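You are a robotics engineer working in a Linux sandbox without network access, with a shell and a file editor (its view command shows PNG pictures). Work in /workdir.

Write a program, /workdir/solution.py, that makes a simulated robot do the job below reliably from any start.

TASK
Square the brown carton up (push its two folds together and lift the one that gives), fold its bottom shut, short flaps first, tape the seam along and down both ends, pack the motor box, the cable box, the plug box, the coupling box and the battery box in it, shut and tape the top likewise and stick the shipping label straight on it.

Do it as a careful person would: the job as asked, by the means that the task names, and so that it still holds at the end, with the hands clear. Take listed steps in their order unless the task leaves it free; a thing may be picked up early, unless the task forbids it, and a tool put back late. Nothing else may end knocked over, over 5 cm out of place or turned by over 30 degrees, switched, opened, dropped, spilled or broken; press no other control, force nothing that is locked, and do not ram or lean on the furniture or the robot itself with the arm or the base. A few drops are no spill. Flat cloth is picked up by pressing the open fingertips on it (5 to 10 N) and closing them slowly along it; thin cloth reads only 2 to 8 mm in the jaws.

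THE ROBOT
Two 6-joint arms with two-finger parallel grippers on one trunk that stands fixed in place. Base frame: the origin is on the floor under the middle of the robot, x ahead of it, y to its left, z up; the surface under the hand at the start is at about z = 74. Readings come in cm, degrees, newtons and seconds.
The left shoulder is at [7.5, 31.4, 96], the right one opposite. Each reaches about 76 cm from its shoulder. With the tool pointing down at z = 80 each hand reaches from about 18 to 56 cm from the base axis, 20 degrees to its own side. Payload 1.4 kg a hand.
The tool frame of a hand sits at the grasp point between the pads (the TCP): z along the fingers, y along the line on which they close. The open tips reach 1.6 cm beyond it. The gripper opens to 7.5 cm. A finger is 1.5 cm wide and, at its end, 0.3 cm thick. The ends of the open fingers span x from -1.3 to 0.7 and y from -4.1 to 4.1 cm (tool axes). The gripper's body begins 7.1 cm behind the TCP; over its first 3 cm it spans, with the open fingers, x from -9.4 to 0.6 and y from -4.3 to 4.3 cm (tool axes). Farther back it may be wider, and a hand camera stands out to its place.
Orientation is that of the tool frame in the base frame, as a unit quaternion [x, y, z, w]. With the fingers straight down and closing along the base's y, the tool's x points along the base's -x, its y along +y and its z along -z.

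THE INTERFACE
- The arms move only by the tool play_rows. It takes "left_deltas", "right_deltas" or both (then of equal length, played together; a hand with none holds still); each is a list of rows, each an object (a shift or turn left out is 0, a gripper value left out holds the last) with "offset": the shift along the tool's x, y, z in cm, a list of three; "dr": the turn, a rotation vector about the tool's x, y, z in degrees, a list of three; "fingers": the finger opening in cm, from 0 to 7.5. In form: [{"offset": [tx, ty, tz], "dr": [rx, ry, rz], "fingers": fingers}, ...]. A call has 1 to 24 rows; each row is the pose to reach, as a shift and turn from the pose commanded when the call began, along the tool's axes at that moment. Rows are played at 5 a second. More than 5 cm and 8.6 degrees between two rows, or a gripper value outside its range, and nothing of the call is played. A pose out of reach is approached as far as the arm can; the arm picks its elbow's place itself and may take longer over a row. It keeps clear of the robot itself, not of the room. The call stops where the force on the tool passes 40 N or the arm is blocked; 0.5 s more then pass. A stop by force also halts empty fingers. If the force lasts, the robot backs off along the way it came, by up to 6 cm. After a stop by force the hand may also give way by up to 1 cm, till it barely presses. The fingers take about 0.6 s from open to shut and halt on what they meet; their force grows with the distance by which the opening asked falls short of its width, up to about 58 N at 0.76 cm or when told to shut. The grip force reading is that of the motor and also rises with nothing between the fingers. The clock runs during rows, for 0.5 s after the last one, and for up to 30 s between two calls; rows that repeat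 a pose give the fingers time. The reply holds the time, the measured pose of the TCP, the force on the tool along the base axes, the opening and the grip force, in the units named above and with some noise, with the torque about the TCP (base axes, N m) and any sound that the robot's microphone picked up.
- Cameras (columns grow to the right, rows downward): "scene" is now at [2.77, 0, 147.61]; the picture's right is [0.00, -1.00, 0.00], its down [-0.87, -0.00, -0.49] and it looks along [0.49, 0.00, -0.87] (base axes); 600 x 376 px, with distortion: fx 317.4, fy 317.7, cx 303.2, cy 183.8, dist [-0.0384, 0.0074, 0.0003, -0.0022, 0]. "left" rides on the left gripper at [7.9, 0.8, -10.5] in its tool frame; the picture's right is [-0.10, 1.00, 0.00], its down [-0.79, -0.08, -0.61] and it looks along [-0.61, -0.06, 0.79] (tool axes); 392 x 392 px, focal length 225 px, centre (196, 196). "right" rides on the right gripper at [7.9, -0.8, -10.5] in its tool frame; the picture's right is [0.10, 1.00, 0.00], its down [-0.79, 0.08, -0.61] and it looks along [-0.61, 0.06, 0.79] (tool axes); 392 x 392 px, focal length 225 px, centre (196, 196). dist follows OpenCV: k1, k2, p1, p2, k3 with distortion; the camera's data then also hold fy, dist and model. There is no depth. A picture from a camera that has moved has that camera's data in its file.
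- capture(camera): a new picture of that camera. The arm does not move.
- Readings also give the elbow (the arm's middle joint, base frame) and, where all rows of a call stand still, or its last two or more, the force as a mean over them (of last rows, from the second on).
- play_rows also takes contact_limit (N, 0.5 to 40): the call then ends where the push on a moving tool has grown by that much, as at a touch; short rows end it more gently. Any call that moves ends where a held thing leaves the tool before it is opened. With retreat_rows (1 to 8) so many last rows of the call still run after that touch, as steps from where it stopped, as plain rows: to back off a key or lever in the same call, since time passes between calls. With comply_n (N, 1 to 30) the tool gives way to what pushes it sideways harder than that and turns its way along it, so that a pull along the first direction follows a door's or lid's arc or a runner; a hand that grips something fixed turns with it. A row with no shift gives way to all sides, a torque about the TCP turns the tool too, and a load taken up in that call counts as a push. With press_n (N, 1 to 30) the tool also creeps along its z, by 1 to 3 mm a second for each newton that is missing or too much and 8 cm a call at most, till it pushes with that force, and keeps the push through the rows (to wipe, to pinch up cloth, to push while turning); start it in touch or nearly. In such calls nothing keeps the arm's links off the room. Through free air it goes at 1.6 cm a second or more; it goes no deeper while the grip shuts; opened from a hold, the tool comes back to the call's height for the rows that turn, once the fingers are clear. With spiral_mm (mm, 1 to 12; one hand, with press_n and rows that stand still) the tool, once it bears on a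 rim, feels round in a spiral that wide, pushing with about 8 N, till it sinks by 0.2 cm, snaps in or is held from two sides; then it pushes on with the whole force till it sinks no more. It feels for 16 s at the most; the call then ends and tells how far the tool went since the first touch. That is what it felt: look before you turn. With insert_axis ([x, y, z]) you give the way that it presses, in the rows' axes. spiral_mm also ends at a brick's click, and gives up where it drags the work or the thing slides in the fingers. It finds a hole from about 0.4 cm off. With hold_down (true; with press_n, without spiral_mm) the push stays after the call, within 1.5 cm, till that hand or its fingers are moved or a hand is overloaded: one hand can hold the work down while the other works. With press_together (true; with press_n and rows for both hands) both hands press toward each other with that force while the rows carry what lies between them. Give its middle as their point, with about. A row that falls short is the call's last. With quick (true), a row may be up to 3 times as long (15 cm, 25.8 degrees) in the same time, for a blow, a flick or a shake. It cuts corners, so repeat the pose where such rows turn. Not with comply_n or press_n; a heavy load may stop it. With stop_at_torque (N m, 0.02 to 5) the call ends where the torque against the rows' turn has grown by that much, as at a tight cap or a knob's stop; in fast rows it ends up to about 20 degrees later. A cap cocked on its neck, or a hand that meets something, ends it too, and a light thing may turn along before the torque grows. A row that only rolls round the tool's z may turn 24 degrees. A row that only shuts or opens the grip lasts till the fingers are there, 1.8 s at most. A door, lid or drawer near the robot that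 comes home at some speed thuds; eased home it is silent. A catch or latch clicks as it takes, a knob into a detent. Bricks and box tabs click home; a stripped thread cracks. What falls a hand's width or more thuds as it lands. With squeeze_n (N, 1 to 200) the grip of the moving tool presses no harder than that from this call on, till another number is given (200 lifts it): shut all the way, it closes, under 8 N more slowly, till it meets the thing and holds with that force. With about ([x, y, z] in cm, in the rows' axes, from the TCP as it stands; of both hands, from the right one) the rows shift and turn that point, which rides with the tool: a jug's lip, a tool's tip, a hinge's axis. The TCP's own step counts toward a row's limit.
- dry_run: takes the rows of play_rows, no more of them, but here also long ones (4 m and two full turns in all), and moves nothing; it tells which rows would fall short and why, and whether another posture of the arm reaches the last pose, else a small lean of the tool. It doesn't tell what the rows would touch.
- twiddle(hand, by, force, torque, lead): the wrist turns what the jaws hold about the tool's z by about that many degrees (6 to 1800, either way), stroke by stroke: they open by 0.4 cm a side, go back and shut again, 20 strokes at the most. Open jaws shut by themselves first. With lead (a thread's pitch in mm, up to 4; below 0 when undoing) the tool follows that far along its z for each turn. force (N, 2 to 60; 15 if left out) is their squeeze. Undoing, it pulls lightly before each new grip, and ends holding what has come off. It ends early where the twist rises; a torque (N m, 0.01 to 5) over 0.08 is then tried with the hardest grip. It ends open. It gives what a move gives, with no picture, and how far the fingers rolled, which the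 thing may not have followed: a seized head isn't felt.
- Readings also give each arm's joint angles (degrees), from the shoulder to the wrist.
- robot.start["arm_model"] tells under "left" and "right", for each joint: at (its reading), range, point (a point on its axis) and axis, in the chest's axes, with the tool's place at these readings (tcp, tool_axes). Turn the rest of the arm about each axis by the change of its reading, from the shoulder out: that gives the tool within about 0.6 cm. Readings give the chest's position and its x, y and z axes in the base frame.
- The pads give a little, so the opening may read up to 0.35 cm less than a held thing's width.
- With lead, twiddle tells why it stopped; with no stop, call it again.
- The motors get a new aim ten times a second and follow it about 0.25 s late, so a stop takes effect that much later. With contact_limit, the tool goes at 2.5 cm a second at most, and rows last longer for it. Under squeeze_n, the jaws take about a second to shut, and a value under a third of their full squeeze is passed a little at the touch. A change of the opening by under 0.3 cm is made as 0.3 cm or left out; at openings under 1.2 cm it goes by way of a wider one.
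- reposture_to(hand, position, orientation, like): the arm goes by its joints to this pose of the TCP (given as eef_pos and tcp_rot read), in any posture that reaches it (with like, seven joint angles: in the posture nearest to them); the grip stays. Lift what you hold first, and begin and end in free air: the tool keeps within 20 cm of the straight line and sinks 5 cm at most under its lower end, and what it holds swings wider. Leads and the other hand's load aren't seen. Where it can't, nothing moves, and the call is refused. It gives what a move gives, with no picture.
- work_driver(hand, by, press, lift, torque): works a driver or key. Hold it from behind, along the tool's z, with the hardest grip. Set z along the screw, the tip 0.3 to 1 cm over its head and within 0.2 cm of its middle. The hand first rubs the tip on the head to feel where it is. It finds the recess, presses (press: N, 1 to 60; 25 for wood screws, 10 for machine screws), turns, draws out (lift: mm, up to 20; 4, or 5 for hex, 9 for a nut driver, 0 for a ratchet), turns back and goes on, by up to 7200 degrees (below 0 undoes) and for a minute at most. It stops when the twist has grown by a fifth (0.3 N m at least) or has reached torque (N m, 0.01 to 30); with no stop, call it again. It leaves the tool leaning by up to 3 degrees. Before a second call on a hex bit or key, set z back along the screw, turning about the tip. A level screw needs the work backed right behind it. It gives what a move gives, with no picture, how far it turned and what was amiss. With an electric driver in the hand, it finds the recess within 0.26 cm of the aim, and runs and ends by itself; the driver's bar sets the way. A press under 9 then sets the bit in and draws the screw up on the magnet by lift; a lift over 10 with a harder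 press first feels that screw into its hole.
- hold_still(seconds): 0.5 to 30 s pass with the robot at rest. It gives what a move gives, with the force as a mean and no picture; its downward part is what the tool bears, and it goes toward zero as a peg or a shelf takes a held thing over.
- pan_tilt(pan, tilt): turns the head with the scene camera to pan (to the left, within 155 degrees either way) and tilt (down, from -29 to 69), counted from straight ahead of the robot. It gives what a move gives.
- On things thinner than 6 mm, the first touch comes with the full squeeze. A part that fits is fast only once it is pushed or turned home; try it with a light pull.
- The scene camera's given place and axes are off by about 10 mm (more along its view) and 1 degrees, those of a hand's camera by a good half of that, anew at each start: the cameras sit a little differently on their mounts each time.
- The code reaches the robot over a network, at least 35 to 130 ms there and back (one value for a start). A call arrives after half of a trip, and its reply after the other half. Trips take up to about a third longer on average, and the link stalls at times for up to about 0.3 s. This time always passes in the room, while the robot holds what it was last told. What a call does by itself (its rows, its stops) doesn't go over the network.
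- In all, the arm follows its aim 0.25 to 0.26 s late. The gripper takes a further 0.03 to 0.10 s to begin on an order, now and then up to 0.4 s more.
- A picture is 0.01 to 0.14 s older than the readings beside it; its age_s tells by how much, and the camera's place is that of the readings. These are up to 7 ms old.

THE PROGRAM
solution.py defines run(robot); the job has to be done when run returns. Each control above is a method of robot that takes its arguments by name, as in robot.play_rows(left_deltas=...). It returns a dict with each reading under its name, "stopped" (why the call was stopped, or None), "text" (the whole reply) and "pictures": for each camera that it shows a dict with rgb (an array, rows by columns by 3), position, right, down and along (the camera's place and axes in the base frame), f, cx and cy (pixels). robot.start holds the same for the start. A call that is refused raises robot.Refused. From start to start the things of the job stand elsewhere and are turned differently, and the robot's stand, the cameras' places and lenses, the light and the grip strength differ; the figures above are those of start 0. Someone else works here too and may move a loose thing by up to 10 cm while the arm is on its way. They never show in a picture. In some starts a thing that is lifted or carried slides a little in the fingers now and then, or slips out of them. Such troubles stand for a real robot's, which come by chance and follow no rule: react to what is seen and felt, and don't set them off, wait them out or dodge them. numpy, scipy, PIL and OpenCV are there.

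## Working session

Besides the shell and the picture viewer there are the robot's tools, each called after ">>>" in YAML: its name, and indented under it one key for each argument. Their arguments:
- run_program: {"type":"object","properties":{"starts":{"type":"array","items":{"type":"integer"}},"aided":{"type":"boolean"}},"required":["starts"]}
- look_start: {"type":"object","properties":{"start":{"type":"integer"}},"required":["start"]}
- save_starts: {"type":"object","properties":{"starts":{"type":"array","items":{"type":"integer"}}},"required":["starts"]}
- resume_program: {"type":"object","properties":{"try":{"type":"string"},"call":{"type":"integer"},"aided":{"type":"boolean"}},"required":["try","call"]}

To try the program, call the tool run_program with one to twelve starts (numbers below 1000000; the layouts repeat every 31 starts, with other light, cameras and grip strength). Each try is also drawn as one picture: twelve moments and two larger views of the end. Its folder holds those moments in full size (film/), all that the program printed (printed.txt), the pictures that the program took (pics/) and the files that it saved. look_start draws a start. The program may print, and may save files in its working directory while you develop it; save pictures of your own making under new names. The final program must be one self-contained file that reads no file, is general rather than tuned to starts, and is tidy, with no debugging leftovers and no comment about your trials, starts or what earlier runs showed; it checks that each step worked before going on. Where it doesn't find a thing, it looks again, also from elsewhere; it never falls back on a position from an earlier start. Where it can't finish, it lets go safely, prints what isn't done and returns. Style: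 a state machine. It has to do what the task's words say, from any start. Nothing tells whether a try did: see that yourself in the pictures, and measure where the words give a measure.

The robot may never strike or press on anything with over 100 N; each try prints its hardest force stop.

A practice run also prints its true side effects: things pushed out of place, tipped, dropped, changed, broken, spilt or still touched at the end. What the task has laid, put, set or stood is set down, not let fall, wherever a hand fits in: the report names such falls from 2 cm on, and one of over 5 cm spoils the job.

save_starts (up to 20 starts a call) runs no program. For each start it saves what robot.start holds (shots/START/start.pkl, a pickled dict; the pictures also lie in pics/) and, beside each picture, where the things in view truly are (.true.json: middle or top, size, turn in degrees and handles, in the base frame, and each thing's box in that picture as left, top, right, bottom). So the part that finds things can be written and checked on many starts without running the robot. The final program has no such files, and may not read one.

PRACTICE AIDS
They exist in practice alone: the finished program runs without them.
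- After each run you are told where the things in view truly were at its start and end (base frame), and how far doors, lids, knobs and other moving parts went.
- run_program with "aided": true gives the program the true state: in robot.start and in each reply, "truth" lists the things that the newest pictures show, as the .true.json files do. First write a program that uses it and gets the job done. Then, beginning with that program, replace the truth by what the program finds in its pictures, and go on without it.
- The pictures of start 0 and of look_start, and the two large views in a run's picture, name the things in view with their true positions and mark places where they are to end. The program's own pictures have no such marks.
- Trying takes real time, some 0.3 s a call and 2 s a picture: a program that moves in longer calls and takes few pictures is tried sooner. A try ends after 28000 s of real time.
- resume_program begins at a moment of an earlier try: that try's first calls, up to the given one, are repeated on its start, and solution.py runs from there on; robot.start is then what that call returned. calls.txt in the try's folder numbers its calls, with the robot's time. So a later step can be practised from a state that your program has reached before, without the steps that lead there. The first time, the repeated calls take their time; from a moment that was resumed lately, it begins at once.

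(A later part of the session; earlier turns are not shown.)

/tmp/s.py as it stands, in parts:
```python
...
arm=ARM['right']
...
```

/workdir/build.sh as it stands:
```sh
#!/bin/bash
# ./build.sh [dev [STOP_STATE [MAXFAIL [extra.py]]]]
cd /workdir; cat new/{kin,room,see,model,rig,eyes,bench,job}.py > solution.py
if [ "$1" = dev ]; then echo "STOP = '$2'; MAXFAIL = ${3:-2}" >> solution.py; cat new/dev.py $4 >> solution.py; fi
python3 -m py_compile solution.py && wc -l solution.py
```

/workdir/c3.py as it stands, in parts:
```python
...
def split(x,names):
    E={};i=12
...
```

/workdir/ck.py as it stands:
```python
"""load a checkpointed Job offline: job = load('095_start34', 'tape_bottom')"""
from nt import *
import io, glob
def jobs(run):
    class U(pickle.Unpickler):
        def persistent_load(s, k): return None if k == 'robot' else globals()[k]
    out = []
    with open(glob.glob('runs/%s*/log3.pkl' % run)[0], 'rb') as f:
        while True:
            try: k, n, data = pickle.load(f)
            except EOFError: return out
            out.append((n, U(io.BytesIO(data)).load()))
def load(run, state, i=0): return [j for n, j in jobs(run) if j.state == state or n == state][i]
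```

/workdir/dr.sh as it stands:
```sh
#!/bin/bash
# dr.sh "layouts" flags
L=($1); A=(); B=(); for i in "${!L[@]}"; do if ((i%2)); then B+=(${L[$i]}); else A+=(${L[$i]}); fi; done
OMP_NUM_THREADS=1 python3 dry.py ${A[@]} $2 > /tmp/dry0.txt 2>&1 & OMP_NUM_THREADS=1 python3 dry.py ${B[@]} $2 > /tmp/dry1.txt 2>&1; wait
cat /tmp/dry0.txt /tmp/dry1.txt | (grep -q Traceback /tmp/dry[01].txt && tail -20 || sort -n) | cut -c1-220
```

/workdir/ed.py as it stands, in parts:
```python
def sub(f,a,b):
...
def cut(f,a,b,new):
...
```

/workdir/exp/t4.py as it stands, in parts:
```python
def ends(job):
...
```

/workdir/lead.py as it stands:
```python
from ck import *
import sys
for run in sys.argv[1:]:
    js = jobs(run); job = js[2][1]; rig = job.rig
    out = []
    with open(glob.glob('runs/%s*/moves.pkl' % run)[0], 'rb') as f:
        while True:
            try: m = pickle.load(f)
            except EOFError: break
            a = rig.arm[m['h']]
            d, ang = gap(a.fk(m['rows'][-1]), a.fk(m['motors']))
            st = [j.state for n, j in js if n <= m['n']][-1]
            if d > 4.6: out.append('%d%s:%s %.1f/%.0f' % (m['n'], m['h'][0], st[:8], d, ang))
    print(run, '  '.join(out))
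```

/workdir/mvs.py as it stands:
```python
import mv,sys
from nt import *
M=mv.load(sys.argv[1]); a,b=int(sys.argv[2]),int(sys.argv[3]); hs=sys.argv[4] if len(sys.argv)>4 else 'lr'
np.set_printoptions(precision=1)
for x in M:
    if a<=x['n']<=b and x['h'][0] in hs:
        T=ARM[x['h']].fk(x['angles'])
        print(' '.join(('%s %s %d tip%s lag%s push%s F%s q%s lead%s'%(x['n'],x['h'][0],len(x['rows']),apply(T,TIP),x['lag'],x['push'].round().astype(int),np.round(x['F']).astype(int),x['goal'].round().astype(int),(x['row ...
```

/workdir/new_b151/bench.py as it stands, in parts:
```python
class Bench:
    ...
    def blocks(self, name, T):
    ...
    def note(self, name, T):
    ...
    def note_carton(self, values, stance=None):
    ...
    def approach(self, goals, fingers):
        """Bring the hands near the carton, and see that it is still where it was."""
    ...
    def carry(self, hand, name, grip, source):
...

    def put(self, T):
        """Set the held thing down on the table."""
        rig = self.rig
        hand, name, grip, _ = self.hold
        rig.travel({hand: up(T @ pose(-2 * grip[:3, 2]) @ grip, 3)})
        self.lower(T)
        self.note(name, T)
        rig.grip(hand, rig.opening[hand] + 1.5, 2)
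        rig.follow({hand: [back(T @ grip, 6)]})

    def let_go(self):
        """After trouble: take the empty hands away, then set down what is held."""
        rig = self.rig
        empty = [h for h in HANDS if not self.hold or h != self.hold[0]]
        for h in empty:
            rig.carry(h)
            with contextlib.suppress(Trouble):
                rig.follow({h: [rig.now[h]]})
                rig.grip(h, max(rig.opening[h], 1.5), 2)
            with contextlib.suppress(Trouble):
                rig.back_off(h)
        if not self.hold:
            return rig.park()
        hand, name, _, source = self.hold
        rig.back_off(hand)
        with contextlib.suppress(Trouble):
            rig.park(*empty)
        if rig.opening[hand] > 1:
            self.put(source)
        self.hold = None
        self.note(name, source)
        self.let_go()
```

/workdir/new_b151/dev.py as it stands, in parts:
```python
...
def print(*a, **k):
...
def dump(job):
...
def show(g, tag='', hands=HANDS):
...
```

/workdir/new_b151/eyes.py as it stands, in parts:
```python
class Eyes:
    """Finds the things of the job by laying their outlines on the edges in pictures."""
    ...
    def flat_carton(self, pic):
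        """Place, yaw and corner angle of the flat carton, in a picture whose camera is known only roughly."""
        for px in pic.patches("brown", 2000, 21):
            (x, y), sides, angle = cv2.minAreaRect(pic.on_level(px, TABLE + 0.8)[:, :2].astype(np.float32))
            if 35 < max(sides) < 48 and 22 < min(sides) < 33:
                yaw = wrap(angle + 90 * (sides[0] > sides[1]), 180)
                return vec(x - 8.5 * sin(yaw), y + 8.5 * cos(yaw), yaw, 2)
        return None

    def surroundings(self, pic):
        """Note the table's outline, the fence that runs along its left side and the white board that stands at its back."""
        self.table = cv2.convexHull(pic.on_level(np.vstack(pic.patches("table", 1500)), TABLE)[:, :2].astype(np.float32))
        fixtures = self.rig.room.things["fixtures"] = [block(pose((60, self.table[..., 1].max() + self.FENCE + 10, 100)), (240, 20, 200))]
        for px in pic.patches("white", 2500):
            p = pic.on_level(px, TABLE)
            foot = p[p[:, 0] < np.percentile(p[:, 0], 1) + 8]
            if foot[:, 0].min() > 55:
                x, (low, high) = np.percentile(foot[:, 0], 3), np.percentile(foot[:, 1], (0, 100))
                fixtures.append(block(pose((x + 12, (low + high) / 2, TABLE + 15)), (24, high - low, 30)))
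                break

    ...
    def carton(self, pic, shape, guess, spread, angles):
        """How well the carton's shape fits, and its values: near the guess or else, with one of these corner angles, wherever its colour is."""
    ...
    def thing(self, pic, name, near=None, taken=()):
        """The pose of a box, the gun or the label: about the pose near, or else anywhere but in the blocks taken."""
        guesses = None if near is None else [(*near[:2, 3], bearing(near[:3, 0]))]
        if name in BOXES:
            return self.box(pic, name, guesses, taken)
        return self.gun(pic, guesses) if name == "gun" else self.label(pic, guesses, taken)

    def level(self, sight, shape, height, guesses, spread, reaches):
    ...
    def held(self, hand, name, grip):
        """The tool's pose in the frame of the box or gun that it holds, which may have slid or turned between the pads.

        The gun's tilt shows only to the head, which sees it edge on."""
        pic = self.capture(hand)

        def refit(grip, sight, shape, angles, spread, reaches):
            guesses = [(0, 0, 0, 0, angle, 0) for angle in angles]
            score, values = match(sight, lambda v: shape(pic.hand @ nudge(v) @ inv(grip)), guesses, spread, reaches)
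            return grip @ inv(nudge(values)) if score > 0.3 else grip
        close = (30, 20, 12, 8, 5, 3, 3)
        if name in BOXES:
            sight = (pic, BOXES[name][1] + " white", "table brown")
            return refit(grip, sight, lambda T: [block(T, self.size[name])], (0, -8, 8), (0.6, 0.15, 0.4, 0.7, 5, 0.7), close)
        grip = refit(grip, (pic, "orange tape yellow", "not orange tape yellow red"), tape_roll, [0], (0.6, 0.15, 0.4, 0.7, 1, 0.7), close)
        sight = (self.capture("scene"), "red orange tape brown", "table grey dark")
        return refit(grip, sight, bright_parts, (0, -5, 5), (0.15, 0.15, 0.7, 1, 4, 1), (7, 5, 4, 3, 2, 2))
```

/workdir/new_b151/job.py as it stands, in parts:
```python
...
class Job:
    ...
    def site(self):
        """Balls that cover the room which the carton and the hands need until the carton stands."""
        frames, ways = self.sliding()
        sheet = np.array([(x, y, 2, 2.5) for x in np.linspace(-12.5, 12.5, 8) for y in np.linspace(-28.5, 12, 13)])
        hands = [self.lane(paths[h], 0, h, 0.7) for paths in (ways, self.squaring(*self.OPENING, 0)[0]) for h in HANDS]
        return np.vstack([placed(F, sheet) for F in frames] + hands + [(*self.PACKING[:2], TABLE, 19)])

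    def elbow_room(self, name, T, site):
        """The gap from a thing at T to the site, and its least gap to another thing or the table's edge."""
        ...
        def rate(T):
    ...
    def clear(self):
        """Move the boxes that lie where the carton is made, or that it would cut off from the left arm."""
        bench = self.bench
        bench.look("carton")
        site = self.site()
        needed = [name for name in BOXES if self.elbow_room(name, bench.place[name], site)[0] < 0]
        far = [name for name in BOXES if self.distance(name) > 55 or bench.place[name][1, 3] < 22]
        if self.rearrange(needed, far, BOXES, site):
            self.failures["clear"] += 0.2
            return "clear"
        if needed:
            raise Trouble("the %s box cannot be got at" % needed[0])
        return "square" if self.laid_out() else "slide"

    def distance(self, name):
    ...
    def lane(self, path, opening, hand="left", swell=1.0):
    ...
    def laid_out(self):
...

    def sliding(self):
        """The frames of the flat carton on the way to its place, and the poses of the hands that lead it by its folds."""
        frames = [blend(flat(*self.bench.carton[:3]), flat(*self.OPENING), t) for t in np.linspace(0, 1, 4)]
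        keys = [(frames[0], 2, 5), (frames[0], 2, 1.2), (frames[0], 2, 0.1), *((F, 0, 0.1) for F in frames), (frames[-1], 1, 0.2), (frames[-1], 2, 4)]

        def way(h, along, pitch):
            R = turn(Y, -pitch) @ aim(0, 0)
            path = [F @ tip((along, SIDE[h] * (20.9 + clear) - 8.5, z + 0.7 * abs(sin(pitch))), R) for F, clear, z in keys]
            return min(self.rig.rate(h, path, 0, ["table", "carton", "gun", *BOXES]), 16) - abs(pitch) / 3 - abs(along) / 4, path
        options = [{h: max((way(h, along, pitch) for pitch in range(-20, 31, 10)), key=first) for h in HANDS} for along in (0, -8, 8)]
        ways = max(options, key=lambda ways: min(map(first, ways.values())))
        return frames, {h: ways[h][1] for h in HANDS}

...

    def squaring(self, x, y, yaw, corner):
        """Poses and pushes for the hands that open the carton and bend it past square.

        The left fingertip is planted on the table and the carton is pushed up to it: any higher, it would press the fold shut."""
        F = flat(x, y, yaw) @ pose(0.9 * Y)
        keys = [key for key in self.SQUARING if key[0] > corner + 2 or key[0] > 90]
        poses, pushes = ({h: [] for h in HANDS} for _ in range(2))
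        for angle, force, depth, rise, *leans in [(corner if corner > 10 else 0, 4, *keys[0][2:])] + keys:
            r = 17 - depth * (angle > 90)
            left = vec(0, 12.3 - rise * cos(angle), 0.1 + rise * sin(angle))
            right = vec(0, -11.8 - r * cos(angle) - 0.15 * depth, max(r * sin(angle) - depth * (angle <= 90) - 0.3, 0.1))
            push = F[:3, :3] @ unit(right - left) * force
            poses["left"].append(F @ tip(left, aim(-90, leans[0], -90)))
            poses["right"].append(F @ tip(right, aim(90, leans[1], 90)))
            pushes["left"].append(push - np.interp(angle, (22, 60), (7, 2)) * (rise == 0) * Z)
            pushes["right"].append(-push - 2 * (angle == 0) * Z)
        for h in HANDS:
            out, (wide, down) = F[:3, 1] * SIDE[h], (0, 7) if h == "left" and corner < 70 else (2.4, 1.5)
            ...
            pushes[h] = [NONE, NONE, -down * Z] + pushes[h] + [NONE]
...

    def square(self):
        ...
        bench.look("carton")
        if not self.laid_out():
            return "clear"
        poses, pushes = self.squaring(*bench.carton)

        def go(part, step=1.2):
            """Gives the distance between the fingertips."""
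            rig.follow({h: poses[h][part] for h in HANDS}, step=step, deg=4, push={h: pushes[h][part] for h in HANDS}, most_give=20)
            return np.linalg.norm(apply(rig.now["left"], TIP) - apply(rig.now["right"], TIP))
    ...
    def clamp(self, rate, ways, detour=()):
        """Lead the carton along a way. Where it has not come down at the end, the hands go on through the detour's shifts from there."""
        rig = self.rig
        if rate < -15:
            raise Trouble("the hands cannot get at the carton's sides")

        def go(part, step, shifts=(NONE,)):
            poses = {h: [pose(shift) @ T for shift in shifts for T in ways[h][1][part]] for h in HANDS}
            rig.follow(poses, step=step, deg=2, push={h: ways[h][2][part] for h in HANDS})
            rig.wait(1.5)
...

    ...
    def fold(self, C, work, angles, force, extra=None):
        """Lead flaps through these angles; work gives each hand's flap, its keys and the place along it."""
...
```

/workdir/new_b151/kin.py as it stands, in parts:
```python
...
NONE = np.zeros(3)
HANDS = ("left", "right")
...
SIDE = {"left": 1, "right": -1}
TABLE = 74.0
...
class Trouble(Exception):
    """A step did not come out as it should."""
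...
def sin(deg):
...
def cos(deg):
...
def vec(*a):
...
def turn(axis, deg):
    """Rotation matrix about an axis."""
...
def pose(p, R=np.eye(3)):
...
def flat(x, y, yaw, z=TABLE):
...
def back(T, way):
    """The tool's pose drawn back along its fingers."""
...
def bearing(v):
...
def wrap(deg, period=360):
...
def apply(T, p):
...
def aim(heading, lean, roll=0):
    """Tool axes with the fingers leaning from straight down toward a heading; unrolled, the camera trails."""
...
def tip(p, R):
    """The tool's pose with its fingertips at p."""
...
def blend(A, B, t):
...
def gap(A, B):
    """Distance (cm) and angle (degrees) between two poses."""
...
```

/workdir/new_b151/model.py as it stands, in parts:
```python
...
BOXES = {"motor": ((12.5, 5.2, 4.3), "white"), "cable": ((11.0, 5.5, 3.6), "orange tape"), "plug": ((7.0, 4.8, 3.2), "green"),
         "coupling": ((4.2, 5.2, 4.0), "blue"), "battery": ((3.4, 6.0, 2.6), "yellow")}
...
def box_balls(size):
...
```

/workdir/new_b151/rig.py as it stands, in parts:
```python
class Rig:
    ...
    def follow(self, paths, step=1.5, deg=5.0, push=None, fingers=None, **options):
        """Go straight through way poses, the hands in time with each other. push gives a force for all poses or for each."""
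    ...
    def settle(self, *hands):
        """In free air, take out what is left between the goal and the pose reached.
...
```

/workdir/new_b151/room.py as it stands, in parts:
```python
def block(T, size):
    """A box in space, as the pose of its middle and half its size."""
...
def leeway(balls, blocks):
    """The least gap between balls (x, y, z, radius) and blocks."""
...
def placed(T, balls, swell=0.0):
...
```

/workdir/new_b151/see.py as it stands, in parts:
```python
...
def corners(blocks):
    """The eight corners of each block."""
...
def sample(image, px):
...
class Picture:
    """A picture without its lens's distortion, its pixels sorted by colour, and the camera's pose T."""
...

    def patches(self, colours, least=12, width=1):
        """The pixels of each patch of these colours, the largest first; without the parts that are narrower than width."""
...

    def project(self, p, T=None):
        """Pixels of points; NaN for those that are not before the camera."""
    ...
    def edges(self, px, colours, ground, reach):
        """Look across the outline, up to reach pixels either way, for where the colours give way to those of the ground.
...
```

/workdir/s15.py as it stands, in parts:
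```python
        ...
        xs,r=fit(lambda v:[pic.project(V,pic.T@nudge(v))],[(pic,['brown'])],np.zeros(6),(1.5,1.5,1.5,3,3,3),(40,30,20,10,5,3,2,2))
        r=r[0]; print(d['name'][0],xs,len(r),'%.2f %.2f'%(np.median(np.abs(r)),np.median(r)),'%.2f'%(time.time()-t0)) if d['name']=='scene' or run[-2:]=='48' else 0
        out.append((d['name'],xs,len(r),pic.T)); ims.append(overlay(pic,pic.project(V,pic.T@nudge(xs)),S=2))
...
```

```bash
cd /workdir; sed -i 's/if d > 4.6: out.append.*/e = m["rows"][-1] - m["motors"]\n            if np.abs(e).max() > 11.3: out.append("%d%s:%s j%d %.1f" % (m["n"], m["h"][0], st[:8], np.argmax(np.abs(e)) + 1, np.abs(e).max()))/' lead.py; python3 lead.py 153_start22 151_start103 151_start104 151_start105 151_start106 151_start108 151_start110 149_start127 149_start128 149_start143 149_start142; python3 mvs.py 153_start22 533 541
```

```text
153_start22 539r:tape_top j4 12.1
151_start103 366r:pack j4 13.6  539r:tape_top j4 13.2
151_start104 545r:tape_top j4 12.6
151_start105 524r:tape_top j4 13.2  596r:label j4 11.7
151_start106 525r:tape_top j4 11.6
151_start108 390r:pack j4 13.3  576r:tape_top j4 13.8  647r:label j4 11.4
151_start110 484r:tape_top j4 12.0  563r:label j5 11.5
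149_start127 523r:tape_top j4 12.4
149_start128 633r:tape_top j4 12.4
149_start143 193l:bottom_l j4 11.4  517r:tape_top j4 13.4
149_start142 441r:pack j4 13.5  574r:tape_top j4 13.5  652l:label j4 11.9
533 l 20 tip[47.9 9.7 84.4] lag[0.1 0.1 -0. ] push[0 0 0] F[-1 2 3] q[ 9 30 118 -13 37 -22] lead[1 1 1 -2 -1 -1]
533 r 20 tip[33.2 -8. 84.5] lag[0.1 0. -0.2] push[0 0 0] F[5 3 -1] q[37 -1 144 2 97 65] lead[0 -1 1 0 0 1]
535 l 3 tip[46.8 8.4 81.3] lag[-0.1 -0. -0.1] push[0 0 0] F[1 1 3] q[11 35 121 -23 39 -20] lead[0 1 1 -2 1 1]
535 r 3 tip[33.6 -7.2 81.4] lag[-0.3 -0.4 -0.3] push[0 0 0] F[-1 -3 2] q[38 7 143 -6 98 66] lead[1 1 -1 -2 1 1]
536 r 2 tip[34.2 -6.8 81.7] lag[0.2 0. -0. ] push[0 0 0] F[-3 -4 2] q[38 7 143 -6 98 66] lead[1 1 -1 -1 1 -1]
537 l 12 tip[46.3 6.5 81.3] lag[-0.5 -0. -0.5] push[-7 -9 4] F[-2 9 -1] q[14 34 121 -25 41 -17] lead[4 1 -1 1 -7 3]
537 r 12 tip[35.4 -6.3 81.9] lag[-0.3 0.1 -0.2] push[7 9 4] F[-10 -8 -2] q[36 10 139 -5 97 64] lead[0 -1 -4 -9 -3 1]
539 l 8 tip[48.6 4.1 81.2] lag[-0.7 -0.3 -0.2] push[-7 -9 0] F[1 13 4] q[16 39 114 -24 43 -14] lead[4 2 0 0 -7 3]
539 r 8 tip[37.7 -8.4 81.7] lag[-0.5 0.1 -0. ] push[7 9 0] F[-11 -7 8] q[30 12 138 -6 93 59] lead[ 0 1 -2 -12 -2 1]
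541 l 7 tip[51.8 7.8 81.6] lag[0.2 0.1 0.2] push[0 0 0] F[-6 0 2] q[11 41 108 -16 39 -19] lead[0 2 -1 1 -1 -1]
541 r 7 tip[35.8 -11.6 81.7] lag[-0. 0.1 -0. ] push[0 0 0] F[4 3 -2] q[26 5 146 -7 91 56] lead[-1 -1 1 -1 -1 -1]
```

```bash
cd /workdir; cat new/model.py | sed -n 1,80p; sed -n 1,75p new/kin.py | grep -A3 "^def " | grep -v "^--" | grep -v '^$'; cat dry.py | head -90
```

```text
# The carton's frame lies at its middle, with x along the long walls. Flaps are listed in the order of FLAPS.
FLAPS = {"right": (-Y, 8.7, 5.05), "far": (X, 12.17, 4.65), "left": (Y, 8.7, 5.05), "near": (-X, 12.17, 4.65)}
OPEN, SHUT = (0, 0, 0, 0), (90, 90, 90, 90)
MIDDLE = {"bottom up": TABLE + 13.55, "upright": TABLE + 5.25}
LID, FLOOR = 5.27, -4.45

# Size (along the fingers, across them, height) and colour, in the order of packing.
BOXES = {"motor": ((12.5, 5.2, 4.3), "white"), "cable": ((11.0, 5.5, 3.6), "orange tape"), "plug": ((7.0, 4.8, 3.2), "green"),
         "coupling": ((4.2, 5.2, 4.0), "blue"), "battery": ((3.4, 6.0, 2.6), "yellow")}
WEIGHT = {"motor": 4.6, "cable": 1.8, "plug": 0.85, "coupling": 0.75, "battery": 0.35, "gun": 4.5}

# The gun's frame: x from the handle to the nose, z along the roll's axle, which stands upright on the table.
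GUN_HEIGHT = TABLE + 2.9
HUB, HANDLE, ROLLER = vec(3.62, 1.15, 0), vec(-8.72, -1.44, 0), vec(13.9, -4.65, 0)
GUN_BALLS = np.array([(*HUB, 6.0), (9.5, -2.5, 0, 3.2), (13.5, -4.2, 0, 3.2)] + [(x, -1.44, 0, 1.8) for x in (-4, -7.5, -11, -14)])

# The label's frame: x along it, away from the end that sticks out of the feeder.
LABEL, LABEL_HEIGHT = (11.4, 7.6, 0.02), TABLE + 7.5


def carton_blocks(C, corner, upper, lower):
    """The carton's walls and flaps. corner is the angle between two walls; a flap's angle is 90 when it is shut."""
    d, n = vec(-cos(corner), sin(corner), 0), vec(sin(corner), cos(corner), 0)
    long, short = 8.5 * d + (0.06 + 0.14 * cos(corner)) * Y, 12 * X + 0.17 * cos(corner) * n
    walls = ((-long, -Y, 24.0), (short, n, 17.0), (long, Y, 24.0), (-short, -n, 17.0))
    blocks = []
    for (middle, out, width), (_, _, hinge), angles in zip(walls, FLAPS.values(), zip(upper, lower)):
        along = vec(-out[1], out[0], 0)
        blocks.append(block(C @ pose(middle, np.array([out, along, Z]).T), (0.38, width, 2 * hinge)))
        for end, angle in zip((Z, -Z), angles):
            run, face = end * cos(angle) - out * sin(angle), out * cos(angle) + end * sin(angle)
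            blocks.append(block(C @ pose(middle + end * hinge + 4.25 * run, np.array([face, along, run]).T), (0.38, width - 0.6, 8.5)))
    return blocks


def lying(x, y, yaw, corner):
    """The frame of a carton that lies on a long wall, whose middle is at x, y; its top points along yaw."""
    return flat(x, y, yaw) @ pose((0, -8.5 * cos(corner), 0.39 + 8.5 * sin(corner)), np.column_stack([Y, Z, X]))


def lying_blocks(values):
    return carton_blocks(lying(*values), values[3], OPEN, OPEN)


def standing(values, stance):
    return flat(*values[:3], MIDDLE[stance])


def standing_blocks(values, stance):
    """values: the carton's place and yaw, its corner angle and the angles of its upper flaps."""
    return carton_blocks(standing(values, stance), values[3], values[4:], OPEN if stance == "bottom up" else SHUT)


def box_balls(size):
    a, b, h = vec(*size) / 2 - 1
    return np.array([(x, y, z, 1.3) for x in np.linspace(-a, a, 2 + int(a)) for y in (-b, b) for z in (-h, h)])


def box_pose(values, size):
    return flat(*values[:3], TABLE + size[2] / 2)


def gun_blocks(G):
    return [block(G @ pose(HUB), (10.8, 10.8, 5.8)), block(G @ pose(HANDLE), (12.6, 2.2, 3)), block(G @ pose((12, -3, 0)), (6.5, 5.5, 5.8))]


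def disc(T, radius, height):
    """A disc, made of strips."""
    return [block(T @ flat(0, 0, angle, 0), (2 * radius * cos(5), 2 * radius * sin(5), height)) for angle in range(0, 180, 10)]


def red_parts(G):
    """The gun's handle and the face of its hub."""
    return [block(G @ pose(HANDLE), (12.4, 2.05, 2.6))] + disc(G @ pose(HUB + 2.45 * Z), 3.56, 0.1)


def tape_roll(G):
    return disc(G @ pose(HUB), 5.33, 4.8)
def first(entry):
    return entry[0]
def sin(deg):
    return math.sin(math.radians(deg))
def cos(deg):
    return math.cos(math.radians(deg))
def vec(*a):
    return np.array(a, float)
def unit(v):
    v = np.asarray(v, float)
    return v / (np.linalg.norm(v) + 1e-12)
def turn(axis, deg):
    """Rotation matrix about an axis."""
    return cv2.Rodrigues(unit(axis) * math.radians(deg))[0]
def rotvec(R):
    """Rotation vector of a matrix, in degrees."""
    return Rot.from_matrix(R).as_rotvec(degrees=True)
def pose(p, R=np.eye(3)):
    T = np.eye(4)
    T[:3, :3], T[:3, 3] = R, p
    return T
def flat(x, y, yaw, z=TABLE):
    return pose((x, y, z), turn(Z, yaw))
def nudge(x):
    """A shift and a rotation vector as a pose."""
    return pose(x[:3], cv2.Rodrigues(np.radians(x[3:6]))[0])
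def up(T, height):
    return pose(height * Z) @ T
"""kinematic dry run of the whole job on known layouts: python3 dry.py [layouts]"""
from nt import *
import sys
LAY=pickle.load(open('layouts.pkl','rb'))
class Robot:
    class Refused(Exception): pass
    def __init__(s,n): s.start=pickle.load(open(f'shots/{n}/start.pkl','rb')); s.t=0
LOG={}
def play(g,commands,fingers=None,**o):
    n=len(next(iter(commands.values()))); g.robot.t+=0.2*n+0.7*math.ceil(n/24)
    for h in commands:
        g.sent[h]=commands[h][-1]; g.angles[h]=g.goal[h]; g.now[h]=g.arm[h].fk(g.goal[h])
        if fingers and h in fingers: g.opening[h]=fingers[h] if fingers[h] or 'squeeze_n' not in o else g.width
    g.motors=dict(g.sent)
_run=Rig.run
Rig.lag=lambda g,h: NONE
def run_(g,angles,*a,**k):
    for h,Q in angles.items():
        m=min(g.arm[h].ik(g.arm[h].fk(q))[1] for q in Q); LOG['m']=min(LOG.get('m',99),m)
        d=g.gauge(h,0,('carton','table','label')+tuple(BOXES)+('gun',))(np.array(Q)).min(); LOG['c']=min(LOG.get('c',99),d)
    QL,QR=(np.array(angles[h]) if h in angles else g.goal[h][None] for h in HANDS); LOG['a']=min(LOG.get('a',99),g.apart(QL,QR,0).min())
    return _run(g,angles,*a,**k)
Rig.run=run_; Rig.play=play; Rig.wait=lambda g,s: setattr(g.robot,'t',g.robot.t+s)
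_park=Rig.park
def park(g,*h): g.unsure=set(); _park(g,*h)
Rig.park=park
_pick=Bench.pick
def pick(b,hand,name,grip,width,*a): b.rig.width=width or 0.0; LOG['x']=LOG.get('x','')+name[:3]+' '; _pick(b,hand,name,grip,width,*a); b.rig.width=0.3
Bench.pick=pick
_di=Job.draw_in
def di(j,name,path,goal):
    LOG['x']=LOG.get('x','')+'hook-%s(%d) '%(name[:3],2*len(path)-8); _di(j,name,path,goal)
Job.draw_in=di
Job.stuck_label=lambda j: pose((0,-3.7,0)); Eyes.capture=lambda e,n: None; Eyes.held=lambda e,h,n,g: g
Eyes.carton=lambda e,pic,shape,guess,*a: (1,guess); Bench.toppled=lambda b,p: False
exec(__import__('textwrap').dedent(open('new/job.py').read().split('    def tape(self):')[1].split('    def check_tape')[0].join(('    def tape(self):',''))).replace('< 0.6 for','< 0.9 for')); Job.tape=tape; Job.check_tape=lambda j: None
def main(n):
    L=LAY[n]; Eyes.calibrate=lambda e: vec(*L['carton'],2)
    def sur(e,pic):
        x,y={10:(15,60),11:(30,60),12:(19,55),13:(20,70),14:(25,64.5),15:(15,55),0:(20,55),1:(19,65.5),2:(19,61),3:(25,54.5),16:(24,50.5),17:(19,65.5),18:(24,66),19:(25,65.5),5:(20,55),6:(19,55),7:(25,70),8:(19,65),9:(17,55)}.get(n,(20,50.5))
        if '-t' in sys.argv: y=max(50.5,max(v[1] for k,v in L.items() if 'box' in k)+5)
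        e.table=np.float32([(x,y-130),(x+78,y-130),(x+78,y),(x,y)]).reshape(-1,1,2); e.rig.room.things['fixtures']=[block(pose((max(v[0] for k,v in L.items() if 'box' in k)+21,10,89)),(24,45,30)),block(pose((60,y+e.FENCE+10,100)),(240,20,200))]
    Eyes.surroundings=sur
    def thing(e,pic,name,near=None,taken=()):
        if near is not None: return near
        if name=='gun': return flat(*L.get('red tape gun',(L['carton'][0],L['carton'][1]-42,10)),GUN_HEIGHT)
        if name=='label': x,y,a=L.get('shipping label',(70,-35,-90)); return flat(x,y,a+90,LABEL_HEIGHT)
        x,y,a=L[name+' box']; s=e.size[name]; return box_pose((x,y,a+90*(s[0]<s[1])),s)
    Eyes.thing=thing
    r=Robot(n); j=Job(r); j.rig.width=0.3; out=''; t0=time.time(); seq=[]
    while j.state!='done' and not ('-c' in sys.argv and j.state=='square'):
        st=j.state
        if not seq or seq[-1][0]!=st: LOG.clear(); seq.append([st,None])
        try: j.state=getattr(j,st)()
        except Trouble as e: out+=' FAIL %s: %s'%(st,e); seq[-1][1]=dict(LOG); break
        seq[-1][1]=dict(LOG)
        if j.failures[st]>=5: out+=' LOOP '+st; break
    bad=' '.join('%s(m%.0f c%.1f a%.1f)'%(s,l.get('m',99),l.get('c',99),l.get('a',99)) for s,l in seq if l.get('m',99)<3 or l.get('c',99)<-3 or l.get('a',99)<0 or '-v' in sys.argv)
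    print(n,'%.0fs cpu %.0f'%(r.t,time.time()-t0),bad,'|',' / '.join(l.get('x','') for s,l in seq if s in('clear','pack')),out,flush=True)
if __name__=='__main__':
    for n in [int(a) for a in sys.argv[1:] if a[0]!='-'] or range(20): main(n)
```

```bash
cd /workdir; cat > e_.py <<'E'
from ed import *
# the way round of the flat carton
sub('eyes', '''        """Place, yaw and corner angle of the flat carton, in a picture whose camera is known only roughly."""
        for px''', '''        """Place, yaw and corner angle of the flat carton, in a picture whose camera is known only roughly.

        Which way round it lies shows by the dark slots between its upper flaps: they are nearer to its left fold."""
        def slots(values):
            points = [[(x, y, 1) for y in np.linspace(-6.8, -3.2, 19)] for x in (-12, -10, -8, -6.5, 6.5, 8, 10, 12)]
            light = sample(pic.light, pic.project(apply(flat(*values[:3]), points)))
            return (light.min(1) / np.median(light, 1)).mean()
        for px''')
sub('eyes', '''                yaw = wrap(angle + 90 * (sides[0] > sides[1]), 180)
                return vec(x - 8.5 * sin(yaw), y + 8.5 * cos(yaw), yaw, 2)
''', '''                yaws = wrap(angle + 90 * (sides[0] > sides[1]) + vec(0, 180), 360)
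                return min((vec(x - 8.5 * sin(yaw), y + 8.5 * cos(yaw), yaw, 2) for yaw in yaws), key=slots)
''')
# the board behind a held box
sub('see', '''    def patches(self, colours''', '''    def blank(self, blocks):
        """Forget the colours where these blocks show."""
        hidden = np.zeros(self.light.shape, np.uint8)
        for px in self.project(corners(blocks)):
            if np.isfinite(px).all():
                cv2.fillConvexPoly(hidden, cv2.convexHull(px.clip(-9999, 9999).astype(np.int32)), 1)
        self.colour, self.masks = {name: pixels & (hidden == 0) for name, pixels in self.colour.items()}, {}

    def patches(self, colours''')
sub('eyes', '''        fixtures = self.rig.room.things["fixtures"] = [block(pose((60, self.table[..., 1].max() + self.FENCE + 10, 100)), (240, 20, 200))]
''', '''        things = self.rig.room.things
        things["fence"] = [block(pose((60, self.table[..., 1].max() + self.FENCE + 10, 100)), (240, 20, 200))]
''')
sub('eyes', '''                fixtures.append(block(pose((x + 12, (low + high) / 2, TABLE + 15)), (24, high - low, 30)))
''', '''                things["board"] = [block(pose((x + 12, (low + high) / 2, TABLE + 15)), (24, high - low, 30))]
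''')
sub('eyes', '''        The gun's tilt shows only to the head, which sees it edge on."""''', '''        The drawings on the white board would pass for a box's edges. The gun's tilt shows only to the head, which sees it edge on."""''')
sub('eyes', '''        if name in BOXES:
            sight = (pic, BOXES[name][1] + " white", "table brown")''', '''        if name in BOXES:
            if "board" in self.rig.room.things:
                pic.blank(self.rig.room.things["board"])
            sight = (pic, BOXES[name][1] + " white", "table brown")''')
# setting down a box that has turned in the fingers
sub('bench', '''    def put(self, T):
        """Set the held thing down on the table."""
        rig = self.rig
        hand, name, grip, _ = self.hold
''', '''    def room_near(self, T):
        """The pose nearest to T in which there is room for the held box and for the arm, as the box now sits in the fingers."""
        rig, (hand, name, grip, _) = self.rig, self.hold

        def merit(S):
            apart = leeway(placed(S, box_balls(self.eyes.size[name])), self.room.blocks(("table", name)))
            inside = min(map(self.eyes.inside_table, corners(self.blocks(name, S))[0]))
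            return min(rig.rate(hand, [S @ grip, back(S @ grip, 6)], rig.opening[hand] + 2.4) - 2, 20 * apart + 10, 20 * inside + 30, 0)
        rig.carry(hand)
        if merit(T) < 0:
            poses = [pose((x, y, 0)) @ T @ flat(0, 0, yaw, 0) for x in (0, -6, 6, 12) for y in (0, -6, 6, -12) for yaw in range(-150, 181, 30)]
            T = max(poses, key=lambda S: merit(S) - np.dot(gap(T, S), (0.1, 0.01)))
        self.carry(*self.hold)
        return T

    def put(self, T):
        """Set the held thing down on the table."""
        rig = self.rig
        hand, name, grip, _ = self.hold
        T = self.room_near(T) if name in BOXES else T
''')
sub('bench', '''        if rig.opening[hand] > 1:
            self.put(source)
        self.hold = None
        self.note(name, source)
        self.let_go()''', '''        if rig.opening[hand] > 1:
            self.put(source)
        else:
            self.hold = None
            self.note(name, source)
        self.let_go()''')
# the clamp's lead
sub('job', '''        """Lead the carton along a way. Where it has not come down at the end, the hands go on through the detour's shifts from there."""
        rig = self.rig
''', '''        """Lead the carton along a way. Where it has not come down at the end, the hands go on through the detour's shifts from there.

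        After a failure the wrists are let to give less: the robot takes an arm that gives too much for blocked."""
        rig, most_give = self.rig, 8 - 0.8 * min(int(self.failures[self.state]), 3)
''')
sub('job', '''push={h: ways[h][2][part] for h in HANDS})''', '''push={h: ways[h][2][part] for h in HANDS}, most_give=most_give)''')
# sliding
sub('job', '''        frames, ways = self.sliding()
        sheet = np.array([(x, y, 2, 2.5) for x in np.linspace(-12.5, 12.5, 8) for y in np.linspace(-28.5, 12, 13)])
        hands = [self.lane(paths[h], 0, h, 0.7) for paths in (ways, self.squaring(*self.OPENING, 0)[0]) for h in HANDS]
        return np.vstack([placed(F, sheet) for F in frames] + hands + [(*self.PACKING[:2], TABLE, 19)])
''', '''        sheet = np.array([(x, y, 2, 2.5) for x in np.linspace(-12.5, 12.5, 8) for y in np.linspace(-20, 20.5, 13)])
        frames = [self.sheet(share) for share in np.linspace(0, 1, 4 + int(self.turning() / 30))]
        hands = [self.lane(paths[h], 0, h, 0.7) for paths in (self.sliding()[1], self.squaring(*self.OPENING, 0)[0]) for h in HANDS]
        return np.vstack([placed(F, sheet) for F in frames] + hands + [(*self.PACKING[:2], TABLE, 19)])
''')
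sub('job', '''        """Move the boxes that lie where the carton is made, or that it would cut off from the left arm."""''',
'''        """Move the boxes that lie where the carton is made, or that it would cut off from the left arm.

        One that is wedged behind the flat carton waits till that has been slid away."""''')
sub('job', '''        if needed:
            raise Trouble("the %s box cannot be got at" % needed[0])
        return "square" if self.laid_out() else "slide"
''', '''        if not self.laid_out():
            lanes = np.vstack([self.lane(path, 0, h, 0) for h, path in self.sliding()[1].items()])
            needed = [name for name in needed if self.elbow_room(name, bench.place[name], lanes)[0] < 0]
        if needed:
            raise Trouble("the %s box cannot be got at" % needed[0])
        return "square" if self.laid_out() else "slide"
''')
cut('job', '''    def sliding(self):''', '''    def squaring(self''', '''    def sheet(self, share):
        """The frame of the flat carton's middle when it has come this share of the way to its place."""
        return blend(*(flat(*values[:3]) @ pose(-8.5 * Y) for values in (self.bench.carton, self.OPENING)), share)

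    def turning(self):
        return gap(self.sheet(0), self.sheet(1))[1]

    def sliding(self):
        """How far the flat carton is led in one go, and the poses and pushes of the hands that lead it by its folds or by its open ends."""
        def way(h, frames, half, along, pitch):
            keys = [(frames[0], 2, 5), (frames[0], 2, 1.2), (frames[0], 2, 0.1), *((F, 0, 0.1) for F in frames), (frames[-1], 1, 0.2), (frames[-1], 2, 4)]
            path = [F @ tip((along, SIDE[h] * (half + clear), z + 0.7 * abs(sin(pitch))), turn(Y, -pitch) @ aim(0, 0)) for F, clear, z in keys]
            return min(self.rig.rate(h, path, 0, ["table", "carton", "gun", *BOXES]), 16) - abs(pitch) / 3 - abs(along) / 4, path

        def hold(share, along):
            quarter = -round(bearing(self.sheet(share / 2)[:3, 0]) / 90)
            half, squeeze = ((20.9, 5), (14, 3.5))[quarter % 2]
            frames = [self.sheet(t) @ flat(0, 0, 90 * quarter, 0) for t in np.linspace(0, share, 4)]
            ways = {h: max((way(h, frames, half, along, pitch) for pitch in range(-20, 31, 10)), key=first) for h in HANDS}
            pushes = {h: [-3 * Z] + [-squeeze * SIDE[h] * F[:3, 1] - 2.5 * Z for F in frames] + [NONE] * 2 for h in HANDS}
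            return min(map(first, ways.values())) + share * self.turning() / 3, share, {h: ways[h][1] for h in HANDS}, pushes
        shares = [1] if self.turning() < 40 else np.minimum(vec(70, 50, 30) / self.turning(), 1)
        return max((hold(share, along) for share in shares for along in (0, -8, 8)), key=first)[1:]

    def slide(self):
        """Bring the flat carton to where both hands lie right for squaring it."""
        bench, rig = self.bench, self.rig
        share, ways, pushes = self.sliding()
        end = self.sheet(share) @ pose(8.5 * Y)
        self.failures["slide"] += 0.5
        bench.approach({h: ways[h][0] for h in HANDS}, dict.fromkeys(HANDS, 0))
        rig.follow({h: ways[h][1:2] for h in HANDS})
        rig.settle(*HANDS)
        rig.follow({h: ways[h][2:] for h in HANDS}, step=0.7, deg=2, push=pushes)
        bench.note_carton((*end[:2, 3], bearing(end[:3, 0]), bench.carton[3]))
        return "clear"

''')
E
python3 e_.py; grep -n "fixtures" new/*.py; sed -i "s/'fixtures'\]=\[block(pose((max/'board']=[block(pose((max/" dry.py; grep -n "def wrap" -A4 new/kin.py; grep -n "def apply" -A4 new/kin.py; ./build.sh
cat > lay2.py <<'E'
from nt import *
import glob, json, re
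from PIL import Image
def pic(f):
    d = json.load(open(f.replace('.png', '.json'))); d['rgb'] = np.array(Image.open(f).convert('RGB')); return d
class R: pass
seen = set()
for run in sorted(glob.glob('runs/1[45][0-9]_start*'))[::-1]:
    n = int(run.split('start')[1])
    if n in seen: continue
    fs = sorted(glob.glob(run + '/pics/*_scene.png'))
    if len(fs) < 4 or int(os.path.basename(fs[0])[:3]) > 20: continue
    seen.add(n)
    p = Picture(pic(fs[1] if os.path.basename(fs[0])[:3] == '000' else fs[0]))
    e = Eyes.__new__(Eyes); e.rig = R(); e.rig.room = R(); e.rig.room.things = {}
    v = e.flat_carton(p); e.surroundings(p)
    def slots(values):
        points = [[(x, y, 1) for y in np.linspace(-6.8, -3.2, 19)] for x in (-12, -10, -8, -6.5, 6.5, 8, 10, 12)]
        light = sample(p.light, p.project(apply(flat(*values[:3]), points)))
        return (light.min(1) / np.median(light, 1)).mean()
    o = flat(*v[:3]) @ pose(-17 * Y)
    print(n, n % 31, v.round(), '%.2f %.2f' % (slots(v), slots((*o[:2, 3], v[2] + 180))), 'table', e.table[..., 0].min().round(), e.table[..., 1].max().round(), 'board', [(b[0][:2, 3].round(), b[1].round()) for b in e.rig.room.things.get('board', [])] if n % 31 > 19 else '')
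E
sed -i 's/^import glob, json, re/import glob, json, re, os/' lay2.py; python3 lay2.py; python3 -c "
import pickle; print(pickle.load(open('layouts.pkl','rb'))[3])"
```

```text
86:def wrap(deg, period=360):
87-    return (deg + period / 2) % period - period / 2
88-
89-
90-def inv(T):
94:def apply(T, p):
95-    return np.asarray(p, float) @ T[:3, :3].T + T[:3, 3]
96-
97-
98-def tool(along, cam):
2131 solution.py
28 28 [33. -3. 17.  2.] 0.71 0.98 table 19.0 55.0 board [(array([86., -2.]), array([12., 22., 15.]))]
23 23 [49. -3. -0.  2.] 0.56 0.99 table 29.0 54.0 board [(array([96., -4.]), array([12., 22., 15.]))]
22 22 [ 54.  13. -24.   2.] 0.63 0.98 table 24.0 74.0 board [(array([94., 24.]), array([12., 23., 15.]))]
30 30 [31. 14. -1.  2.] 0.56 0.99 table 18.0 70.0 board [(array([81., 14.]), array([12., 23., 15.]))]
29 29 [34.  2. 29.  2.] 0.63 0.99 table 21.0 61.0 board [(array([87., 13.]), array([12., 22., 15.]))]
27 27 [ 53.   6. -15.   2.] 0.72 0.99 table 27.0 67.0 board [(array([97.,  4.]), array([12., 23., 15.]))]
26 26 [31. 11.  8.  2.] 0.57 0.99 table 20.0 70.0 board [(array([88., 19.]), array([12., 23., 15.]))]
25 25 [31.  9. 16.  2.] 0.71 0.99 table 20.0 65.0 board [(array([84., 14.]), array([12., 22., 15.]))]
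24 24 [ 42.   6. -11.   2.] 0.66 0.99 table 19.0 65.0 board [(array([83.,  7.]), array([12., 22., 15.]))]
21 21 [33.  7. 25.  2.] 0.58 0.98 table 20.0 61.0 board [(array([87.,  6.]), array([12., 22., 15.]))]
20 20 [37. -5. 98.  2.] 0.54 0.99 table 18.0 55.0 board [(array([84., -8.]), array([12., 22., 15.]))]
110 17 [37. 11. -0.  2.] 0.49 0.97 table 17.0 70.0 board 
108 15 [39. -2. 15.  2.] 0.66 0.99 table 16.0 58.0 board 
106 13 [40. 14. -0.  2.] 0.67 0.99 table 20.0 72.0 board 
105 12 [ 47.  -1. -29.   2.] 0.66 0.99 table 19.0 55.0 board 
104 11 [49.  3. -0.  2.] 0.58 0.99 table 30.0 59.0 board 
103 10 [42.  2. -8.  2.] 0.65 0.98 table 15.0 59.0 board 
143 19 [43.  6. -0.  2.] 0.56 0.99 table 24.0 64.0 board 
142 18 [50. 11. 12.  2.] 0.71 0.99 table 25.0 65.0 board 
138 14 [44.  9.  0.  2.] 0.54 0.99 table 25.0 67.0 board 
128 4 [ 48.  -5. -14.   2.] 0.69 0.99 table 28.0 56.0 board 
127 3 [43.  4. 27.  2.] 0.59 0.99 table 25.0 58.0 board 
124 0 [35.  4. 15.  2.] 0.58 0.99 table 18.0 55.0 board 
109 16 [42. -7.  2.  2.] 0.64 0.98 table 24.0 51.0 board 
102 9 [ 40.  -4. -28.   2.] 0.72 0.98 table 16.0 59.0 board 
99 6 [ 39.  -5. -21.   2.] 0.67 0.99 table 18.0 56.0 board 
98 5 [45. -4. 18.  2.] 0.68 0.99 table 18.0 55.0 board 
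97 4 [ 50.  -5. -13.   2.] 0.63 0.99 table 30.0 56.0 board 
96 3 [42.  1. 27.  2.] 0.58 0.99 table 25.0 54.0 board 
95 2 [38. -0. -3.  2.] 0.61 0.98 table 18.0 61.0 board 
94 1 [31.  8. 25.  2.] 0.64 0.99 table 19.0 65.0 board 
93 0 [34.  5. 14.  2.] 0.67 0.99 table 18.0 55.0 board 
112 19 [45.  8. -0.  2.] 0.64 0.99 table 25.0 69.0 board 
111 18 [49. 11. 12.  2.] 0.55 0.98 table 24.0 67.0 board 
107 14 [43.  9.  2.  2.] 0.74 0.99 table 23.0 66.0 board 
101 8 [ 39.   7. -15.   2.] 0.61 0.99 table 19.0 66.0 board 
100 7 [ 51.  14. -16.   2.] 0.66 0.99 table 25.0 74.0 board 
81 19 [45.  7.  2.  2.] 0.76 0.99 table 25.0 67.0 board 
80 18 [49. 14. 13.  2.] 0.73 0.99 table 25.0 68.0 board 
79 17 [39. 10.  0.  2.] 0.70 0.99 table 19.0 68.0 board 
77 15 [39. -2. 15.  2.] 0.63 0.99 table 15.0 58.0 board 
76 14 [45.  8.  0.  2.] 0.67 0.99 table 25.0 66.0 board 
75 13 [39. 14.  0.  2.] 0.55 0.98 table 20.0 70.0 board 
74 12 [ 46.  -4. -29.   2.] 0.63 0.99 table 20.0 50.0 board 
73 11 [51.  5. -0.  2.] 0.57 0.98 table 31.0 64.0 board 
72 10 [47.  1. -9.  2.] 0.61 0.99 table 19.0 62.0 board 
71 9 [ 37.  -6. -28.   2.] 0.61 0.98 table 14.0 56.0 board 
66 4 [ 50.  -7. -14.   2.] 0.68 0.99 table 30.0 52.0 board 
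{'carton': (np.float64(42.84457320834625), np.float64(0.9726701605508483), 26.0), 'motor box': (40.8, 30.3, -101.0), 'cable box': (62.9, 32.6, -74.0), 'plug box': (30.2, 24.2, -97.0), 'coupling box': (72.7, -1.3, 117.0), 'battery box': (64.2, 14.8, -124.0)}
```

>>> save_starts:
  starts: [20,21,22,23,24,25,26,27,28,29,30]

```text
shots/20: start.pkl, pics/000_scene.true.json, pics/000_right.true.json, pics/000_left.true.json
shots/21: start.pkl, pics/000_scene.true.json, pics/000_right.true.json, pics/000_left.true.json
shots/22: start.pkl, pics/000_scene.true.json, pics/000_right.true.json, pics/000_left.true.json
shots/23: start.pkl, pics/000_scene.true.json, pics/000_right.true.json, pics/000_left.true.json
shots/24: start.pkl, pics/000_scene.true.json, pics/000_right.true.json, pics/000_left.true.json
shots/25: start.pkl, pics/000_scene.true.json, pics/000_right.true.json, pics/000_left.true.json
shots/26: start.pkl, pics/000_scene.true.json, pics/000_right.true.json, pics/000_left.true.json
shots/27: start.pkl, pics/000_scene.true.json, pics/000_right.true.json, pics/000_left.true.json
shots/28: start.pkl, pics/000_scene.true.json, pics/000_right.true.json, pics/000_left.true.json
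shots/29: start.pkl, pics/000_scene.true.json, pics/000_right.true.json, pics/000_left.true.json
shots/30: start.pkl, pics/000_scene.true.json, pics/000_right.true.json, pics/000_left.true.json
```

```bash
cd /workdir; cat > addlay.py <<'E'
import pickle
L=pickle.load(open('layouts.pkl','rb'))
N=['carton','motor box','cable box','plug box','coupling box','battery box','shipping label','red tape gun']
D={20:[(39.3,-5,98),(28.7,28,-90),(38.3,23.1,-87),(67.3,17.4,71),(56.9,33.1,-38),(46.7,28.3,9),(69,-45.5,-110),(45.6,-36.7,-15)],
21:[(32.9,6.4,25),(27.1,29,-72),(40.8,32.3,-46),(63.8,4.4,-103),(45.9,48.6,15),(55,25.1,95),(73.1,-34.1,-59),(46,-43.4,-2)],
22:[(54.3,12.3,-24),(33.1,39.3,-110),(50.9,45.3,-107),(53,33.1,-165),(66.1,39.3,79),(45,55,0),(76.5,-24.9,-118),(52.7,-34.5,13)],
23:[(49,-1.5,0),(39,32.3,-10),(68.8,2.4,-116),(69.5,16.3,-129),(58.8,36,69),(51.3,21.8,87),(74.5,-43,-90),(50.4,-45.6,10)],
24:[(43.1,5.8,-12),(41.4,31,-30),(33.7,46.2,-149),(62.2,3.7,159),(52,48,0),(61.8,28.3,70),(65.9,-36.9,-99),(41.1,-38.6,33)],
25:[(31,7.8,15),(59.6,31,41),(43.1,33.4,-50),(62.4,9.4,-74),(41.1,48,-99),(52.6,48.8,43),(65,-30,-75),(41.5,-35.6,21)],
26:[(30.9,11.6,8),(28.3,33.2,-26),(45.2,32.7,-168),(58.1,26,8),(65.6,15.6,-132),(42.8,48.5,80),(65,-28,-82),(42.4,-27.3,17)],
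27:[(50.5,5.1,-15),(34.3,30.7,20),(53.8,26.3,164),(74.5,16.4,-166),(59.3,44.8,54),(54.4,35.9,-144),(77.3,-32.6,-75),(50.7,-35.5,6)],
28:[(33.7,-3.3,16),(46,26.4,15),(70.4,23.7,-3),(41.4,16.3,-128),(30.4,33.8,-92),(59.8,7.1,168),(62.8,-48.9,-82),(40,-42,10)],
29:[(32.4,2.3,28),(29,26.3,-96),(43,36.1,125),(58.5,10.3,100),(67.3,7.3,125),(48.1,19,-117),(76.9,-31.6,-66),(42.8,-39.4,13)],
30:[(30.7,14.2,1),(27.8,34,13),(39.1,46.9,2),(59.7,36.7,-62),(52,25.9,-68),(42.5,32.6,87),(67,-26.3,-60),(40.2,-33.5,15)]}
L=dict(enumerate(L)) if isinstance(L,list) else L
for n,v in D.items(): L[n]=dict(zip(N,v))
pickle.dump(L,open('layouts.pkl','wb'))
E
python3 addlay.py; sed -i 's/x,y={10:(15,60),/x,y={20:(18,55),21:(20,61),22:(24,72),23:(29,54),24:(19,65),25:(20,65),26:(20,70),27:(27,67),28:(19,54),29:(21,61),30:(18,70),10:(15,60),/' dry.py; time ./dr.sh "20 23 22 28 27 29"
```

```text
20 919s cpu 21  | mot cab hook-plu(12) plu  /  /  / mot cab plu cou bat  
22 846s cpu 14  | cab cou  /  / mot cab plu cou bat  
23 933s cpu 19  | mot bat hook-plu(8) plu hook-cab(6)  / hook-cab(16)  / mot cab plu cou bat  
27 917s cpu 16  | mot cab cou hook-plu(8) plu  /  / mot cab plu cou bat  
28 913s cpu 23  | plu mot bat cab  /  / mot cab plu cou cou bat  
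29 926s cpu 17  | mot bat plu hook-cou(4) cou  /  / mot cab plu cou bat  
real	0m59.564s
user	1m49.914s
sys	0m0.259s
```

```bash
cd /workdir; ./build.sh dev none 6
```

```text
2271 solution.py
```

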